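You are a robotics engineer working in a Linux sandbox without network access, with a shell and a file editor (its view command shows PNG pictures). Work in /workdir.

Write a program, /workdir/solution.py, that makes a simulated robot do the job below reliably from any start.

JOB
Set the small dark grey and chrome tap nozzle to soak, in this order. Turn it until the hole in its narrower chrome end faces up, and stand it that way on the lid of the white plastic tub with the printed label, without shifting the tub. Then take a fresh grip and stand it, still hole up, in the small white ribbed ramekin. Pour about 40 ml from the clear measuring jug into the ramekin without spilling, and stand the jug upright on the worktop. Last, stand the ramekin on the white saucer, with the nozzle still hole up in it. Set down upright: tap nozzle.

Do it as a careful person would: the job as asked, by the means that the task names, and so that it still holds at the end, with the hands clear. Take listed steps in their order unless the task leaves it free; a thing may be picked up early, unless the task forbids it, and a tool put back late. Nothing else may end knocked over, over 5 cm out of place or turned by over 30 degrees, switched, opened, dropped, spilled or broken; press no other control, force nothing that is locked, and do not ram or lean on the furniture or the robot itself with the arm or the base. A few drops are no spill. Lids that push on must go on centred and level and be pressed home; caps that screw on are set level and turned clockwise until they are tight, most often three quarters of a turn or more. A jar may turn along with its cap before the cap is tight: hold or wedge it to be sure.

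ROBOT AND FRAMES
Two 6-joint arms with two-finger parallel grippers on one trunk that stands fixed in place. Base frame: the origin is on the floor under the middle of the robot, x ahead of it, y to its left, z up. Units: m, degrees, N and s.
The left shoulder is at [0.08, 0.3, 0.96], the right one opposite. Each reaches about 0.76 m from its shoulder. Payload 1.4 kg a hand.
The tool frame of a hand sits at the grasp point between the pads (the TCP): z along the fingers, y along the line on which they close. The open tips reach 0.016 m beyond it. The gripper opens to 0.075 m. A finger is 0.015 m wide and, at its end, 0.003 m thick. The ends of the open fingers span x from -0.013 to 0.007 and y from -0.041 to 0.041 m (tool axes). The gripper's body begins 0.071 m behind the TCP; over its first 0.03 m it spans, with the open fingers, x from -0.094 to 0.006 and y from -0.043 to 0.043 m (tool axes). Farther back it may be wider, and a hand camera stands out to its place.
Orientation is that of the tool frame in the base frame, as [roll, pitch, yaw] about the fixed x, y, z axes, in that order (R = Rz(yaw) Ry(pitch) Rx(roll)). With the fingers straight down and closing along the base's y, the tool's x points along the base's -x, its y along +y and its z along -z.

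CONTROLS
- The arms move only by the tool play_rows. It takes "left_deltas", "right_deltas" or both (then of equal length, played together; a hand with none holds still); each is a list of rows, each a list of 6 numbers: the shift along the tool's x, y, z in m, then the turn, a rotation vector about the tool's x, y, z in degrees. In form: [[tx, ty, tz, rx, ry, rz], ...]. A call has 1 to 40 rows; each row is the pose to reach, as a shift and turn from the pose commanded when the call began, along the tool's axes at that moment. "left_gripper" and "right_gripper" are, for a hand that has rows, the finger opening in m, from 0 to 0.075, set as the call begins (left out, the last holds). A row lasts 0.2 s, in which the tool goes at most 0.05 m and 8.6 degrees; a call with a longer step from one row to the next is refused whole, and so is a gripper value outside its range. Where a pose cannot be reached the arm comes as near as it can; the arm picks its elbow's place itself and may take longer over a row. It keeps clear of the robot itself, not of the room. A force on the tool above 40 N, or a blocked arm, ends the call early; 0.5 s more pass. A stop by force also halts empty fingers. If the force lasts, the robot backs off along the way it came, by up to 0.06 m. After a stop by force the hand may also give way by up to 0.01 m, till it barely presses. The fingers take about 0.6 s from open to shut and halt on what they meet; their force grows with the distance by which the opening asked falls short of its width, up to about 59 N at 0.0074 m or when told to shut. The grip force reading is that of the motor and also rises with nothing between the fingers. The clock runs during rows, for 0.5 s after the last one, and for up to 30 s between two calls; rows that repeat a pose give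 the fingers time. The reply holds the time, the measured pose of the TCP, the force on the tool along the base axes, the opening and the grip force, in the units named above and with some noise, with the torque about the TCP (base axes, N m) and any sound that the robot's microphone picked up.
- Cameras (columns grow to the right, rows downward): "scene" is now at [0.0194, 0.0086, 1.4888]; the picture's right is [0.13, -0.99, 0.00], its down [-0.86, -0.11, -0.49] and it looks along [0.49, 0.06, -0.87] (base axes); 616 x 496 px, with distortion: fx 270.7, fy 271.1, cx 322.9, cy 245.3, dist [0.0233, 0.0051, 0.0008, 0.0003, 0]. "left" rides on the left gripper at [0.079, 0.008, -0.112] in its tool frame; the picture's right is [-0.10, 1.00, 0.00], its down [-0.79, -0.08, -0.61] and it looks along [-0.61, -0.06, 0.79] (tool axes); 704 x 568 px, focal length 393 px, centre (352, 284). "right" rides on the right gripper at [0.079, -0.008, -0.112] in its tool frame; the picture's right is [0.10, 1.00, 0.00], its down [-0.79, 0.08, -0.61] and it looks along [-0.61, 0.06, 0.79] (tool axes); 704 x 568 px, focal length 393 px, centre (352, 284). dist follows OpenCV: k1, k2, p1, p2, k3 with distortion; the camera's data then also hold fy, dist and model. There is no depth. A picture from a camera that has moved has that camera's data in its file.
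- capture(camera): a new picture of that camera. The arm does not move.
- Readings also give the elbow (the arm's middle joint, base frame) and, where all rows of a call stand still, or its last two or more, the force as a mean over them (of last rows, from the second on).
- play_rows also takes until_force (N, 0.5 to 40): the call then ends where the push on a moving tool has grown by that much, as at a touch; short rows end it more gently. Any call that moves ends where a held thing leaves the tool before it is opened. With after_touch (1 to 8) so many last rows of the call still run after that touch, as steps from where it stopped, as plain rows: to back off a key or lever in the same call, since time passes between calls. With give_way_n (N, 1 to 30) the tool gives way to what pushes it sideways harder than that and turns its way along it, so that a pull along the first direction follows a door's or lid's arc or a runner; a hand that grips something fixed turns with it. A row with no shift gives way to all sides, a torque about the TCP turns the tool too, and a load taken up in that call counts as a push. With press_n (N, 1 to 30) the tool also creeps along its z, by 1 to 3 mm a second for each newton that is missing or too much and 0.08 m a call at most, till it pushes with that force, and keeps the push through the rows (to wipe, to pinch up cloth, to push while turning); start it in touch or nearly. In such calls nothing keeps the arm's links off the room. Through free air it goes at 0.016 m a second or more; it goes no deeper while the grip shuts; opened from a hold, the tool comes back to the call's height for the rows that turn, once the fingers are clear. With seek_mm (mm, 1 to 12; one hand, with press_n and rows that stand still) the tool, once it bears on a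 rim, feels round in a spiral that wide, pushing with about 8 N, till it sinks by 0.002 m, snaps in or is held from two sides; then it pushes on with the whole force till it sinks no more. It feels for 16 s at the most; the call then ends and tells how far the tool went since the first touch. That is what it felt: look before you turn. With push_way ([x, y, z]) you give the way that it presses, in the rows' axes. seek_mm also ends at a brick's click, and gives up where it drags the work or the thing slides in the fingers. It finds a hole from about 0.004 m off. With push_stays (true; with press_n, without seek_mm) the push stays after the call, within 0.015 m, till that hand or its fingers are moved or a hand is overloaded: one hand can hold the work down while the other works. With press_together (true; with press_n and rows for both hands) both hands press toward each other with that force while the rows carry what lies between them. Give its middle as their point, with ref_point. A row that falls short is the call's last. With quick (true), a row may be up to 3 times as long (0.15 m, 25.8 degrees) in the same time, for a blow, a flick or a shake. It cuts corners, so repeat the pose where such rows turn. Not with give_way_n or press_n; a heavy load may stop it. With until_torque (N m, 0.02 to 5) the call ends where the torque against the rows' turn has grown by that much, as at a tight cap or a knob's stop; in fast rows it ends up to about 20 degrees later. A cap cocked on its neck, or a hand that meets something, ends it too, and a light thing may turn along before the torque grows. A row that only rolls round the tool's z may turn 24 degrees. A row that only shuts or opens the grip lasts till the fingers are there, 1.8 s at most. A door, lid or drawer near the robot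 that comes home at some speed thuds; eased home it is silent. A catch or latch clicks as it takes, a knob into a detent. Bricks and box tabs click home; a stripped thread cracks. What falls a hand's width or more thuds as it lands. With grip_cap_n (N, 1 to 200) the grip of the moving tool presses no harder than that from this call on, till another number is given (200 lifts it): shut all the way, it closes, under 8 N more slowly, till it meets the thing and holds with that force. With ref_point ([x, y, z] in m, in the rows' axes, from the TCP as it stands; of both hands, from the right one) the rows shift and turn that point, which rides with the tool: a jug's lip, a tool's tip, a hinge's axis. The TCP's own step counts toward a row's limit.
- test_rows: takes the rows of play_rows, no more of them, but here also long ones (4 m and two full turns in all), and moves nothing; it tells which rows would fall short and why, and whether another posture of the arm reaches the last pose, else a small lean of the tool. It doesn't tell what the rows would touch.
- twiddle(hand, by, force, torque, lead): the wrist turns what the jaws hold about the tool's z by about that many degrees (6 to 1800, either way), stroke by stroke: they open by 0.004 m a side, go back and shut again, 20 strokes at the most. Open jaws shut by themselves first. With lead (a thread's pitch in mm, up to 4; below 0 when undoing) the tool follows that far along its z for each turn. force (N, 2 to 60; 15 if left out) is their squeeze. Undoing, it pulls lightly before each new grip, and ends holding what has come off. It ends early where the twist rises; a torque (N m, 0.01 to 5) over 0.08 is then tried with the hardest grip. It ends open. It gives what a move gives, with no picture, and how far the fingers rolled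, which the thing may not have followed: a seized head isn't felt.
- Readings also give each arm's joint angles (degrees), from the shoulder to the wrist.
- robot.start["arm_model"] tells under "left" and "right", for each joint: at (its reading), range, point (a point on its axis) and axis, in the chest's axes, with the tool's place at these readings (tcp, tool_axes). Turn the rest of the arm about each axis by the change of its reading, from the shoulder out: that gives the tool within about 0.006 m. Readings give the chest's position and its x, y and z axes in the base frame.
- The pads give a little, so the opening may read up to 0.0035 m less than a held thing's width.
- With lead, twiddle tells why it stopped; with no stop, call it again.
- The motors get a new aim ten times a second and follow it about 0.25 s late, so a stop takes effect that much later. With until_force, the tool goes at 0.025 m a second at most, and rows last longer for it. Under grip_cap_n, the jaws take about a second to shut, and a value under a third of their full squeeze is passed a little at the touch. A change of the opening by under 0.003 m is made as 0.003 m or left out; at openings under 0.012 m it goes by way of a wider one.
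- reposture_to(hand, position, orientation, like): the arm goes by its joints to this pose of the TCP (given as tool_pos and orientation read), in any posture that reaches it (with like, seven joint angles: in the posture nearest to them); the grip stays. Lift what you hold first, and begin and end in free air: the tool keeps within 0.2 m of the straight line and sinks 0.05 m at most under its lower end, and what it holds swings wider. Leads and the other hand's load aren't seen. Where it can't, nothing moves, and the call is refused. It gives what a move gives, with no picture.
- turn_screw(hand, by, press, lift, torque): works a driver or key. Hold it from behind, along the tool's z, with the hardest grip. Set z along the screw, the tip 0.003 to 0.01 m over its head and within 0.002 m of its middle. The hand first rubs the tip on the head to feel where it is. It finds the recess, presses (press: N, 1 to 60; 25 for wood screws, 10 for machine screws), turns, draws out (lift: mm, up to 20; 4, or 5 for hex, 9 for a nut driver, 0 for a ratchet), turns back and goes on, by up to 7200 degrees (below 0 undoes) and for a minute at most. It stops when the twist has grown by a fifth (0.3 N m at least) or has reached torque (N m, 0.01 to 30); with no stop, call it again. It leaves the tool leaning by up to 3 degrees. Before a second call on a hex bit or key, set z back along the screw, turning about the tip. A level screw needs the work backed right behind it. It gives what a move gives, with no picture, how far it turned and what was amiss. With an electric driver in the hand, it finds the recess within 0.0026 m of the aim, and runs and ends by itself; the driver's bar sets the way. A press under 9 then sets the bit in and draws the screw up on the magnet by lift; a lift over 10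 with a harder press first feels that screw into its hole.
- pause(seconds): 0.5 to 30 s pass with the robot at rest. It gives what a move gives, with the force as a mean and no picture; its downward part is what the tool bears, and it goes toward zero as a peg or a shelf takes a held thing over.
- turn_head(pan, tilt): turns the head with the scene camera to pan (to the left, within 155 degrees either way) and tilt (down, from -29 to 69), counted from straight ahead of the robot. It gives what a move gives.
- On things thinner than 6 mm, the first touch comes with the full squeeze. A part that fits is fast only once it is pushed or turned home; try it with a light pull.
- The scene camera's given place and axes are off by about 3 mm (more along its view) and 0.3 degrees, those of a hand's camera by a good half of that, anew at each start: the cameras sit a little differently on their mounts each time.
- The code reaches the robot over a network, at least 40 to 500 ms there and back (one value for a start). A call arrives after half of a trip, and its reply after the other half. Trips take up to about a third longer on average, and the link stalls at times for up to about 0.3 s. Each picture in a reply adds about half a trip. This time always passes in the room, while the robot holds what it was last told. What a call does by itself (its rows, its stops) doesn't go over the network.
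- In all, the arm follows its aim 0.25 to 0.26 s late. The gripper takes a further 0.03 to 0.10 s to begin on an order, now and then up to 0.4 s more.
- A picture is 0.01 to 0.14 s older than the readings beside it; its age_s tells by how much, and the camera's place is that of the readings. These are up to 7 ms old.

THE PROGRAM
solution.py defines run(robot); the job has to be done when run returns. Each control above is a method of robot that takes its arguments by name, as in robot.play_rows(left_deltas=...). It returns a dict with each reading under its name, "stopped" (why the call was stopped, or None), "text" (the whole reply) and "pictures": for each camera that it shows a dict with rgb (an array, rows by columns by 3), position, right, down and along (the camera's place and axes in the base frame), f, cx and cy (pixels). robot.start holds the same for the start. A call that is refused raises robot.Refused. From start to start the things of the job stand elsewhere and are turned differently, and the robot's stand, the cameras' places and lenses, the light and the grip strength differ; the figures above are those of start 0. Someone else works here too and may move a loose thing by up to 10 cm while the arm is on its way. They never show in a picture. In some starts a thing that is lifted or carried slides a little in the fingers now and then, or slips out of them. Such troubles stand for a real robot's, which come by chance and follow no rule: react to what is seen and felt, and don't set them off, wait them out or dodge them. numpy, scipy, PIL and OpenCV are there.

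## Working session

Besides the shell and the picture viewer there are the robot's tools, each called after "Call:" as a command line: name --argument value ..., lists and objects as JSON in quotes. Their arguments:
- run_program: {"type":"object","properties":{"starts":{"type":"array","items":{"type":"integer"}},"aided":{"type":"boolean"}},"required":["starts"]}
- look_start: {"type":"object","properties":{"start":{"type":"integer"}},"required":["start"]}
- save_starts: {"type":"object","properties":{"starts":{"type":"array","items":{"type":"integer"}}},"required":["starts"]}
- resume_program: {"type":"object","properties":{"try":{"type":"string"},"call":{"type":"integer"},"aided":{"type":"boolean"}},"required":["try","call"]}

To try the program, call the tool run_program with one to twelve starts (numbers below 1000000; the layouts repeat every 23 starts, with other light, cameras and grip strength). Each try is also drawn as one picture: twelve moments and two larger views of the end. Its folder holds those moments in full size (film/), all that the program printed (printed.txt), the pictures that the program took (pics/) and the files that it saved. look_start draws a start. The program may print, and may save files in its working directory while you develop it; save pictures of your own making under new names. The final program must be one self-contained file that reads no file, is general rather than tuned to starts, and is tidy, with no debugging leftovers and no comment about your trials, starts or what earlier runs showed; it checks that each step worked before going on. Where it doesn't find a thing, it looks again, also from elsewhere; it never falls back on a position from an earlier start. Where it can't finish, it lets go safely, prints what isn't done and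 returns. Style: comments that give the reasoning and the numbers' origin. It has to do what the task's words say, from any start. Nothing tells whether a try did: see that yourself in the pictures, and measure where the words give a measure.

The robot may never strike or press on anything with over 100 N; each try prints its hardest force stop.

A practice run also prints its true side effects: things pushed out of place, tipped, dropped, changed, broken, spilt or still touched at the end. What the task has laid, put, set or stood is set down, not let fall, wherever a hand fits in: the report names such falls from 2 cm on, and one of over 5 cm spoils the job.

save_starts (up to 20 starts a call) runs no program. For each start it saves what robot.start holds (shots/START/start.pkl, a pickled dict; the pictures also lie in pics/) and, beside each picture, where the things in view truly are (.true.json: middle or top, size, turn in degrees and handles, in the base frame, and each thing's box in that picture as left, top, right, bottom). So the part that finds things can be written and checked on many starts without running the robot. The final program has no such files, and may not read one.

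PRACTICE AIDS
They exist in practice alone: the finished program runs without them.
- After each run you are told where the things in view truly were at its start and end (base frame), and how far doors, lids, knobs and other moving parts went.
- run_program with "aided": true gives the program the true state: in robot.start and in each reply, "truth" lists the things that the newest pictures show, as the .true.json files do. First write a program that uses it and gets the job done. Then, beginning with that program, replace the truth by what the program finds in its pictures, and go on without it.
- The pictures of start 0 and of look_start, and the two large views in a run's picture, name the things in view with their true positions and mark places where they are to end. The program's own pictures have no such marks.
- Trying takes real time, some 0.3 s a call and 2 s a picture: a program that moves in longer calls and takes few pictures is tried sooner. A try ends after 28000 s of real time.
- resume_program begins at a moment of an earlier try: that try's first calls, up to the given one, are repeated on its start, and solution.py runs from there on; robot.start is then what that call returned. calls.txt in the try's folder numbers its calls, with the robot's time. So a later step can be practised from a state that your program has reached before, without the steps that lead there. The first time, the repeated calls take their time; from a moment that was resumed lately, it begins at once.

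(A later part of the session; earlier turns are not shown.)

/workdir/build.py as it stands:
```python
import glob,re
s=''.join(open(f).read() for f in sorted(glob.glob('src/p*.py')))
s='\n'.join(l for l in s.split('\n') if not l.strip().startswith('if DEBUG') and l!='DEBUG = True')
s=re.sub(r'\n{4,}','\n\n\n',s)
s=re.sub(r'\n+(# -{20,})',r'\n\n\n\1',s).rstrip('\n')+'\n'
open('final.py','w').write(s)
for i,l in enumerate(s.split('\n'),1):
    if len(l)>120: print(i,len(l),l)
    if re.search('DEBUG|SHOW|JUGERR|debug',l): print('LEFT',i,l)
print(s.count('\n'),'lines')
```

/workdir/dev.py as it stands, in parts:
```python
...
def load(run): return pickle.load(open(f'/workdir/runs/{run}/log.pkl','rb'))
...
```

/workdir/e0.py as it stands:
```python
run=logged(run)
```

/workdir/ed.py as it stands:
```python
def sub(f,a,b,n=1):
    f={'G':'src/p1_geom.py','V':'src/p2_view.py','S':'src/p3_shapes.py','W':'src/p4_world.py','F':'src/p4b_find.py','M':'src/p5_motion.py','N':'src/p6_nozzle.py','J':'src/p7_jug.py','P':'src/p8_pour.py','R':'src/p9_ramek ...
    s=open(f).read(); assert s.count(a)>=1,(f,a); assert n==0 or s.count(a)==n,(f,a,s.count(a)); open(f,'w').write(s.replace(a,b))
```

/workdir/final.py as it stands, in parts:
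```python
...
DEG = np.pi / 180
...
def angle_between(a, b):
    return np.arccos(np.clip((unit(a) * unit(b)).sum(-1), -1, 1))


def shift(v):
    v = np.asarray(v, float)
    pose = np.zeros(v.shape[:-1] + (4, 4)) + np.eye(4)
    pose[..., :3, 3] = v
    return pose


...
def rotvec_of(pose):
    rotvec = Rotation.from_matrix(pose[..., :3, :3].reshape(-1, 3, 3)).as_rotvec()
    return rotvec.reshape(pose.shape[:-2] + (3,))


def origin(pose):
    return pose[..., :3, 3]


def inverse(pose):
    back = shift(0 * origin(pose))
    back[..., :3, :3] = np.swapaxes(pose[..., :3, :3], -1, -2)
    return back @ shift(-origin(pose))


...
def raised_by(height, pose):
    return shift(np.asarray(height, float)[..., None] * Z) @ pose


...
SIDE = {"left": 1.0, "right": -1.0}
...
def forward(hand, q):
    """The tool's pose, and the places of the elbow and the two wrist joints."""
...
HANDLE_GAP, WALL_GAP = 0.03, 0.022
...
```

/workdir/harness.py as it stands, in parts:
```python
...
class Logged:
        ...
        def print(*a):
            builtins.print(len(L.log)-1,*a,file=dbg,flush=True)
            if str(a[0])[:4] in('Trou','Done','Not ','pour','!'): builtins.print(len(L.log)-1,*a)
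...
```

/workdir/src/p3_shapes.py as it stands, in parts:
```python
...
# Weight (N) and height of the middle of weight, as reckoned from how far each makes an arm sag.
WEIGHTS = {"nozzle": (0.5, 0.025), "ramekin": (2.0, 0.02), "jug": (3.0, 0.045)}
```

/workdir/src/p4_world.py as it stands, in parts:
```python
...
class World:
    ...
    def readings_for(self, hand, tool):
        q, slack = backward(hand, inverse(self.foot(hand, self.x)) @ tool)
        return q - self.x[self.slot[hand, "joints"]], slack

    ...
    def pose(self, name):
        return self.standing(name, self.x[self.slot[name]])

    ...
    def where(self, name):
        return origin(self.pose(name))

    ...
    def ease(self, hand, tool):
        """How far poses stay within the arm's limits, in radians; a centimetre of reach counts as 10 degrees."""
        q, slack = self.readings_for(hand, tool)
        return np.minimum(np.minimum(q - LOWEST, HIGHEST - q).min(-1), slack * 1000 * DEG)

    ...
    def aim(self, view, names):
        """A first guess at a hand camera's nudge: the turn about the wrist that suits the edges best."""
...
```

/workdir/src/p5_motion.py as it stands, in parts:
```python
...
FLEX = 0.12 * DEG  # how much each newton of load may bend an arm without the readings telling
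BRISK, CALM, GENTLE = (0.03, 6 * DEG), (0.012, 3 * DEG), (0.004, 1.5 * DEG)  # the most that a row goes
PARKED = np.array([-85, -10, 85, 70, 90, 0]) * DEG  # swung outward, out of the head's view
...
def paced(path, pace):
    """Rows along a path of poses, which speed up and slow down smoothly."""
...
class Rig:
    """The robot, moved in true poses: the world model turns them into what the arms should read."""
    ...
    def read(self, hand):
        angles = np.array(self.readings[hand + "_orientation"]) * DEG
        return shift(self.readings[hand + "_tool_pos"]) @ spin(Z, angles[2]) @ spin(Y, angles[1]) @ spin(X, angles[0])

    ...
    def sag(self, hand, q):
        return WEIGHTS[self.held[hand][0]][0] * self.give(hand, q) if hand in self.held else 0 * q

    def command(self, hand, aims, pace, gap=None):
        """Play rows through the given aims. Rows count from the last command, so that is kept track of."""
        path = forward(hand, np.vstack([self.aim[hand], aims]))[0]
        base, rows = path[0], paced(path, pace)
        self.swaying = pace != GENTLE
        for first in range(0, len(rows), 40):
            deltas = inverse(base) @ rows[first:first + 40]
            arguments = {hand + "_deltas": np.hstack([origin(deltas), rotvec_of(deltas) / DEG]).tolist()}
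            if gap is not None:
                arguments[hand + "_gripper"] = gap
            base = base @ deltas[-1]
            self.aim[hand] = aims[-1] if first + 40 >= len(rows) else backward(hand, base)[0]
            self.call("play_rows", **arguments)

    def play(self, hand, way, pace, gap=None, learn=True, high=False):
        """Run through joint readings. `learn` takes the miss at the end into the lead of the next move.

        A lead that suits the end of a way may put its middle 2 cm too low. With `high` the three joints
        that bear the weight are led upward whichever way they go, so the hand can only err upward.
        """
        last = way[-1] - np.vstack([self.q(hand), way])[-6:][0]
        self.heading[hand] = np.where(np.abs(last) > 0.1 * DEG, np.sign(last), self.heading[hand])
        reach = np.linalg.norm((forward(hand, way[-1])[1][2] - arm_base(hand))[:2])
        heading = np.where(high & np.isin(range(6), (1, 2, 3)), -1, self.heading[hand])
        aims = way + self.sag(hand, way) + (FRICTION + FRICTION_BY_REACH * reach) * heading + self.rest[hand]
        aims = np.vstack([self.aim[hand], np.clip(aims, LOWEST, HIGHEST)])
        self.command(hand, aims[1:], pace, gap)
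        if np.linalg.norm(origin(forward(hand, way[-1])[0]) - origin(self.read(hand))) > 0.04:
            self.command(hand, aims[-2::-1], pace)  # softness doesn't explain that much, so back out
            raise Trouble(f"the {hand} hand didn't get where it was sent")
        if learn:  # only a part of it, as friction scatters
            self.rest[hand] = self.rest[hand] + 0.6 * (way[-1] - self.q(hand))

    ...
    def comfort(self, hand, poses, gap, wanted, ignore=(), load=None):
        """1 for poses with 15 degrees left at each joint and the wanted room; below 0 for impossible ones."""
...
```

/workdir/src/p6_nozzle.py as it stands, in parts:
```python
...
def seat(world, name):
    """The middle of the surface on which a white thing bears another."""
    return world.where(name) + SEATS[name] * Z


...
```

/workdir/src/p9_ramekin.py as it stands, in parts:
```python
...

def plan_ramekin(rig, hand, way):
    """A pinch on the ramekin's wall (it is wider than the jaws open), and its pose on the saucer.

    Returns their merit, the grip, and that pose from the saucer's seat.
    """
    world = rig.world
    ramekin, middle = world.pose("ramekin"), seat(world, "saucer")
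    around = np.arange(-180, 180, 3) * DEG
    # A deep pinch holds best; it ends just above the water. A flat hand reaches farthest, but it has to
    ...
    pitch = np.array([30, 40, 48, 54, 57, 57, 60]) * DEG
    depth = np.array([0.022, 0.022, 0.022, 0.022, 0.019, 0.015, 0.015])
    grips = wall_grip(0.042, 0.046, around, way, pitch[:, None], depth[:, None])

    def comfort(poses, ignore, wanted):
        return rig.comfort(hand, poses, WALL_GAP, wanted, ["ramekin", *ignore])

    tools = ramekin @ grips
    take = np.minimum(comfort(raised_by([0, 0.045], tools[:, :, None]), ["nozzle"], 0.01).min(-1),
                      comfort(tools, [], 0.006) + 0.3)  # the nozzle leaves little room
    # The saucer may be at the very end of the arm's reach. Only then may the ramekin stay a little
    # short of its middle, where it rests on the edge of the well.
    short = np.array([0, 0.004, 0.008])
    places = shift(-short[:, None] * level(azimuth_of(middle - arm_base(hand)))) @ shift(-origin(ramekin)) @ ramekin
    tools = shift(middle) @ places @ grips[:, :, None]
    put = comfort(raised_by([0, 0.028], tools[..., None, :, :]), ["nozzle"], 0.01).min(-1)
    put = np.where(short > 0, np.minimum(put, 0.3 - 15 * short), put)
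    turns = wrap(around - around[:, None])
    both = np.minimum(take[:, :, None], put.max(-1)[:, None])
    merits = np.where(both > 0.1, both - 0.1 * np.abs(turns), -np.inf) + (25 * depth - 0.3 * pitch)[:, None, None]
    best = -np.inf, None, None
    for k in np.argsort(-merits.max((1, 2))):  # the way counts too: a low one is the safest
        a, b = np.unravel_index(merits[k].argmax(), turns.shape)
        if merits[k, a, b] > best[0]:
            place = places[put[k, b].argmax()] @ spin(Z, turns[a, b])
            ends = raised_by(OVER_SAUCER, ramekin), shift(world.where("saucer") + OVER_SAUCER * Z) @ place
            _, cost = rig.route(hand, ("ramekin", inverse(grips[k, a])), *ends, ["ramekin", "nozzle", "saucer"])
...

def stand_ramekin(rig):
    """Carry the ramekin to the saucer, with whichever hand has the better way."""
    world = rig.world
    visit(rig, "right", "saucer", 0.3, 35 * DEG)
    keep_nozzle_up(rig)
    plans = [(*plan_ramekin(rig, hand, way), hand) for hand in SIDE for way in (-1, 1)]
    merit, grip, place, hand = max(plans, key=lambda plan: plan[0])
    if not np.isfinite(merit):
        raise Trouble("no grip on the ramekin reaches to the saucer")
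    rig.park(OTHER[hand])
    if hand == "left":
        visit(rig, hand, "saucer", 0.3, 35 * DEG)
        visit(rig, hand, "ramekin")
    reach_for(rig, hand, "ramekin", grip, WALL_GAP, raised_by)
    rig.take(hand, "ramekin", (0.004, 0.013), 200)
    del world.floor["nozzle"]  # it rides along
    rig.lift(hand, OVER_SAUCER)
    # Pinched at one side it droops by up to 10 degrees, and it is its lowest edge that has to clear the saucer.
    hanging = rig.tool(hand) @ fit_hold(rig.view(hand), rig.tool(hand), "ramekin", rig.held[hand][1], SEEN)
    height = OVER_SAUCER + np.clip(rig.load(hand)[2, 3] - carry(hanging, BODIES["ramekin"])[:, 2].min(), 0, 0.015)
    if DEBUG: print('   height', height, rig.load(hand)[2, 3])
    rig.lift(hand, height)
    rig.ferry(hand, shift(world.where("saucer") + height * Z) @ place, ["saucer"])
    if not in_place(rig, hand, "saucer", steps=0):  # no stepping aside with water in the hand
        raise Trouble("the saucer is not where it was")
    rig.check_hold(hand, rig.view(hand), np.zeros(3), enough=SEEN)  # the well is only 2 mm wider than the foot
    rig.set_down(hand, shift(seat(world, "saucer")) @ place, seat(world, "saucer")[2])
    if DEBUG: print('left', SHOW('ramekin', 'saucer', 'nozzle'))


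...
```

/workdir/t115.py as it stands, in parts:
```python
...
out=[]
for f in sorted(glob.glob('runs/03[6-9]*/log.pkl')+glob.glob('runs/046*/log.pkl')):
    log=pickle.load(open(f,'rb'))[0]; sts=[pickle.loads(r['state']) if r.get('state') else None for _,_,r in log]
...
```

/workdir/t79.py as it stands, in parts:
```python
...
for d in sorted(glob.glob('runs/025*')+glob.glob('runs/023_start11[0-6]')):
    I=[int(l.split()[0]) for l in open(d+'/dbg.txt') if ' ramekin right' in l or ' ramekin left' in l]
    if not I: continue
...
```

```bash
cd /workdir; sed -n 112,120p src/p3_shapes.py; cat > x.py <<'E'
from ed import *
sub('S','"ramekin": (2.0, 0.02)','"ramekin": (2.5, 0.02)')
sub('M','''    def command(self, hand, aims, pace, gap=None):
        """Play rows through the given aims. Rows count from the last command, so that is kept track of."""
        path = forward(hand, np.vstack([self.aim[hand], aims]))[0]
        base, rows = path[0], paced(path, pace)
''','''    def eased(self, hand, aim, wanted):
        """An aim without the shoulder's lead against friction, if a load makes the lead long; else None.

        A call that ends over 5 cm from its command counts as blocked, and the load then sinks. Once the
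        shoulder is in place its friction keeps it there, so that share, about 1.5 cm, can be taken back.
        """
        if hand in self.held:
            lead = np.linalg.norm(origin(forward(hand, aim)[0]) - origin(forward(hand, wanted)[0]))
            shoulder = (wanted + self.sag(hand, wanted))[1]
            if lead > LONG_LEAD.get(self.held[hand][0], np.inf) and shoulder > aim[1]:
                return np.where(np.arange(6) == 1, shoulder, aim)
        return None

    def command(self, hand, aims, pace, gap=None, then=None):
        """Play rows through the given aims. Rows count from the last command, so that is kept track of.

        `then` is an aim to step to once the arm has had a row's time to catch up.
        """
        path = forward(hand, np.vstack([self.aim[hand], aims]))[0]
        base, rows, last = path[0], paced(path, pace), aims[-1]
        if then is not None:
            rows, last = np.vstack([rows, path[-1:], forward(hand, then[None])[0]]), then
''')
sub('M','self.aim[hand] = aims[-1] if first + 40','self.aim[hand] = last if first + 40')
sub('M','''        self.command(hand, aims[1:], pace, gap)
''','''        self.command(hand, aims[1:], pace, gap, self.eased(hand, aims[-1], way[-1]))
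''')
sub('M','''BRISK, CALM, GENTLE =''','''LONG_LEAD = {"ramekin": 0.033, "jug": 0.045}  # the hand may trail 5 cm from these on; the ramekin is far out
BRISK, CALM, GENTLE =''')
E
python x.py; cat > t116.py <<'E'
from dev import *
import inspect,multiprocessing as mp
src=open('src/p9_ramekin.py').read().split('def stand_ramekin')[0]
plans={}
for w in (0.01,0.016):
    g=dict(globals()); exec(src.replace('["nozzle"], 0.01).min(-1)\n    put = np.where',f'["nozzle"], {w}).min(-1)\n    put = np.where'),g); g['DEBUG']=False; plans[w]=g['plan_ramekin']
def one(f):
    log=pickle.load(open(f,'rb'))[0]; dbg=open(f.replace('log.pkl','dbg.txt')).read().split('\n')
    k=[int(l.split()[0]) for l in dbg if ' ramekin right ' in l and 'merit' in l or ' ramekin left ' in l and 'merit' in l][0]
    R={}
    for _,_,r in log[:k+1]: R.update(r)
    st=pickle.loads(log[k+1][2]['state']); W=World.__new__(World); W.__dict__.update(st.pop('world')); rig=Rig.__new__(Rig); rig.__dict__.update(st); rig.world=W; rig.readings=R
    s=f'{f[5:17]} L{int(f[14:17])%23:2d}'
    for w,p in plans.items():
        m,g,pl,h=max([(*p(rig,h,way),h) for h in SIDE for way in (-1,1)],key=lambda p:p[0])
        if g is None: s+=' | none'; continue
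        T=shift(seat(W,'saucer'))@pl@g; q=W.readings_for(h,T)[0]
        room=rig.room(h,q,WALL_GAP,None,[k for k in list(W.floor)+['worktop'] if k!='tub'])
        s+=f' | {h[0]} m{m:5.2f} tub {room*1e3:3.0f} ease {W.ease(h,T)/DEG:3.0f} short {np.linalg.norm(origin(pl))*1e3:.0f} pitch {angle_between(-T[:3,2],Z)/DEG:.0f}'
    return s
fs={}
for f in sorted(glob.glob('runs/03[89]*/log.pkl')+glob.glob('runs/046*/log.pkl')): fs[int(f[14:17])%23]=f
with mp.Pool() as P:
    for s in P.imap(one,[fs[k] for k in sorted(fs)]): print(s,flush=True)
E
nproc; time python t116.py
```

```text
    "ramekin": balls([circle(0.04, z, 16) for z in (0.005, 0.04)], 0.005),
    "jug": np.vstack([balls([circle(np.interp(z, [0, JUG_HEIGHT], [JUG_FOOT, JUG_RADIUS]) - 0.003, z, 16)
                             for z in np.linspace(0.003, JUG_HEIGHT - 0.003, 6)], 0.003),
                      balls(LIP, 0.001), balls(HANDLE, 0.01)]),
}
# Weight (N) and height of the middle of weight, as reckoned from how far each makes an arm sag.
WEIGHTS = {"nozzle": (0.5, 0.025), "ramekin": (2.0, 0.02), "jug": (3.0, 0.045)}


2
038_start138 L 0 | r m 0.87 tub  13 ease  27 short 0 pitch 57 | r m 0.81 tub  19 ease  25 short 0 pitch 57
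038_start139 L 1 | r m 1.14 tub  12 ease  23 short 0 pitch 57 | r m 1.06 tub  20 ease  22 short 0 pitch 57
038_start140 L 2 | r m 0.96 tub  47 ease  21 short 0 pitch 54 | r m 0.82 tub  30 ease  23 short 0 pitch 57
038_start141 L 3 | r m 1.00 tub  20 ease  25 short 0 pitch 57 | r m 0.92 tub  17 ease  27 short 0 pitch 57
046_start188 L 4 | r m 1.16 tub  12 ease  69 short 0 pitch 54 | r m 1.04 tub  19 ease  75 short 0 pitch 57
039_start166 L 5 | r m 1.18 tub  99 ease  23 short 0 pitch 48 | r m 1.00 tub  56 ease  23 short 0 pitch 57
038_start144 L 6 | r m 1.18 tub  29 ease  28 short 0 pitch 54 | r m 1.04 tub  50 ease  24 short 0 pitch 57
038_start145 L 7 | r m 1.10 tub  48 ease  22 short 0 pitch 57 | r m 1.03 tub  29 ease  22 short 0 pitch 57
038_start146 L 8 | r m 1.32 tub  35 ease  28 short 0 pitch 40 | r m 1.07 tub  50 ease  21 short 0 pitch 40
038_start147 L 9 | l m 1.24 tub  16 ease  23 short 0 pitch 48 | l m 1.06 tub  48 ease  27 short 0 pitch 57
038_start148 L10 | r m 1.10 tub  25 ease  25 short 0 pitch 57 | r m 1.03 tub  30 ease  25 short 0 pitch 57
038_start149 L11 | r m 0.57 tub  33 ease  19 short 0 pitch 57 | r m 0.57 tub  33 ease  19 short 0 pitch 57
039_start150 L12 | r m 0.97 tub  25 ease  21 short 0 pitch 54 | r m 0.84 tub  21 ease  34 short 0 pitch 57
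046_start174 L13 | r m 0.53 tub   7 ease  18 short 0 pitch 60 | r m 0.58 tub  19 ease  16 short 0 pitch 60
046_start175 L14 | r m 1.06 tub  12 ease  25 short 0 pitch 48 | r m 0.84 tub  19 ease  56 short 0 pitch 57
046_start176 L15 | r m 1.09 tub  26 ease  23 short 0 pitch 57 | r m 1.00 tub  18 ease  25 short 0 pitch 57
046_start177 L16 | r m 0.67 tub  10 ease  29 short 0 pitch 57 | r m 0.62 tub  17 ease  29 short 0 pitch 57
046_start178 L17 | r m 0.45 tub   5 ease  13 short 0 pitch 57 | r m 0.57 tub  18 ease  17 short 0 pitch 60
046_start179 L18 | r m 1.19 tub  35 ease  21 short 0 pitch 54 | r m 1.05 tub  47 ease  25 short 0 pitch 57
039_start157 L19 | r m 0.08 tub   8 ease  20 short 0 pitch 60 | r m 0.03 tub   9 ease  15 short 0 pitch 60
039_start158 L20 | r m 1.31 tub  32 ease  27 short 0 pitch 40 | r m 1.07 tub  39 ease  23 short 0 pitch 40
039_start159 L21 | r m 1.31 tub  74 ease  27 short 0 pitch 40 | r m 1.07 tub  82 ease  22 short 0 pitch 40
039_start160 L22 | r m 0.76 tub  75 ease  17 short 0 pitch 57 | r m 0.76 tub  75 ease  17 short 0 pitch 57
real	4m19.239s
user	6m36.721s
sys	1m37.708s
```

```bash
cd /workdir; cat > x.py <<'E'
from ed import *
sub('R','''    put = comfort(raised_by([0, 0.028], tools[..., None, :, :]), ["nozzle"], 0.01).min(-1)
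''','''    put = comfort(raised_by([0, 0.028], tools[..., None, :, :]), ["nozzle"], 0.01).min(-1)
    # The ramekin may slide 6 mm in the fingers, and the hand then comes that much nearer to the tub.
    put = np.minimum(put, comfort(tools, ["nozzle", "saucer", "worktop"], 0.016))
''')
E
python x.py; python - <<'E'
s=open('t116.py').read()
s=s.replace("for w in (0.01,0.016):","for w in (0.01,):").replace("""pitch {angle_between(-T[:3,2],Z)/DEG:.0f}'""","""pitch {angle_between(-T[:3,2],Z)/DEG:.0f} z {g[2,3]*1e3:.0f} turn {rotvec_of(pl@inverse(W.pose("ramekin")))[2]/DEG:.0f}'""")
open('t116.py','w').write(s)
E
time python t116.py
```

```text
038_start138 L 0 | r m 0.87 tub  20 ease  24 short 0 pitch 57 z 36 turn 0
038_start139 L 1 | r m 1.06 tub  20 ease  22 short 0 pitch 57 z 40 turn 0
038_start140 L 2 | r m 0.96 tub  47 ease  21 short 0 pitch 54 z 33 turn 0
038_start141 L 3 | r m 1.00 tub  20 ease  25 short 0 pitch 57 z 36 turn 0
046_start188 L 4 | r m 1.17 tub  17 ease  72 short 0 pitch 54 z 33 turn 0
039_start166 L 5 | r m 1.18 tub  99 ease  23 short 0 pitch 48 z 35 turn -54
038_start144 L 6 | r m 1.18 tub  29 ease  28 short 0 pitch 54 z 33 turn 0
038_start145 L 7 | r m 1.10 tub  48 ease  22 short 0 pitch 57 z 36 turn 0
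038_start146 L 8 | r m 1.32 tub  35 ease  28 short 0 pitch 40 z 36 turn 0
038_start147 L 9 | l m 1.24 tub  16 ease  23 short 0 pitch 48 z 35 turn 18
038_start148 L10 | r m 1.10 tub  25 ease  25 short 0 pitch 57 z 36 turn 6
038_start149 L11 | r m 0.57 tub  33 ease  19 short 0 pitch 57 z 40 turn 0
039_start150 L12 | r m 0.97 tub  25 ease  21 short 0 pitch 54 z 33 turn 0
046_start174 L13 | r m 0.58 tub  19 ease  16 short 0 pitch 60 z 39 turn 0
046_start175 L14 | r m 1.06 tub  19 ease  24 short 0 pitch 48 z 35 turn 45
046_start176 L15 | r m 1.09 tub  26 ease  23 short 0 pitch 57 z 36 turn 0
046_start177 L16 | r m 0.72 tub  17 ease  27 short 0 pitch 57 z 36 turn 0
046_start178 L17 | r m 0.57 tub  18 ease  17 short 0 pitch 60 z 39 turn 0
046_start179 L18 | r m 1.19 tub  35 ease  21 short 0 pitch 54 z 33 turn 0
039_start157 L19 | r m 0.03 tub   9 ease  15 short 0 pitch 60 z 39 turn 0
039_start158 L20 | r m 1.31 tub  32 ease  27 short 0 pitch 40 z 36 turn 0
039_start159 L21 | r m 1.31 tub  74 ease  27 short 0 pitch 40 z 36 turn 0
039_start160 L22 | r m 0.76 tub  75 ease  17 short 0 pitch 57 z 40 turn 0
real	2m3.059s
user	3m11.086s
sys	0m41.618s
```

```bash
cd /workdir; cp -r src bak/src12; python build.py; cp final.py final12.py; cat src/p*.py harness.py e0.py > solution.py; python -m pyflakes final.py 2>&1 | head; wc -l final.py
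```

```text
2255 lines
python3.13: No module named pyflakes
2255 final.py
```

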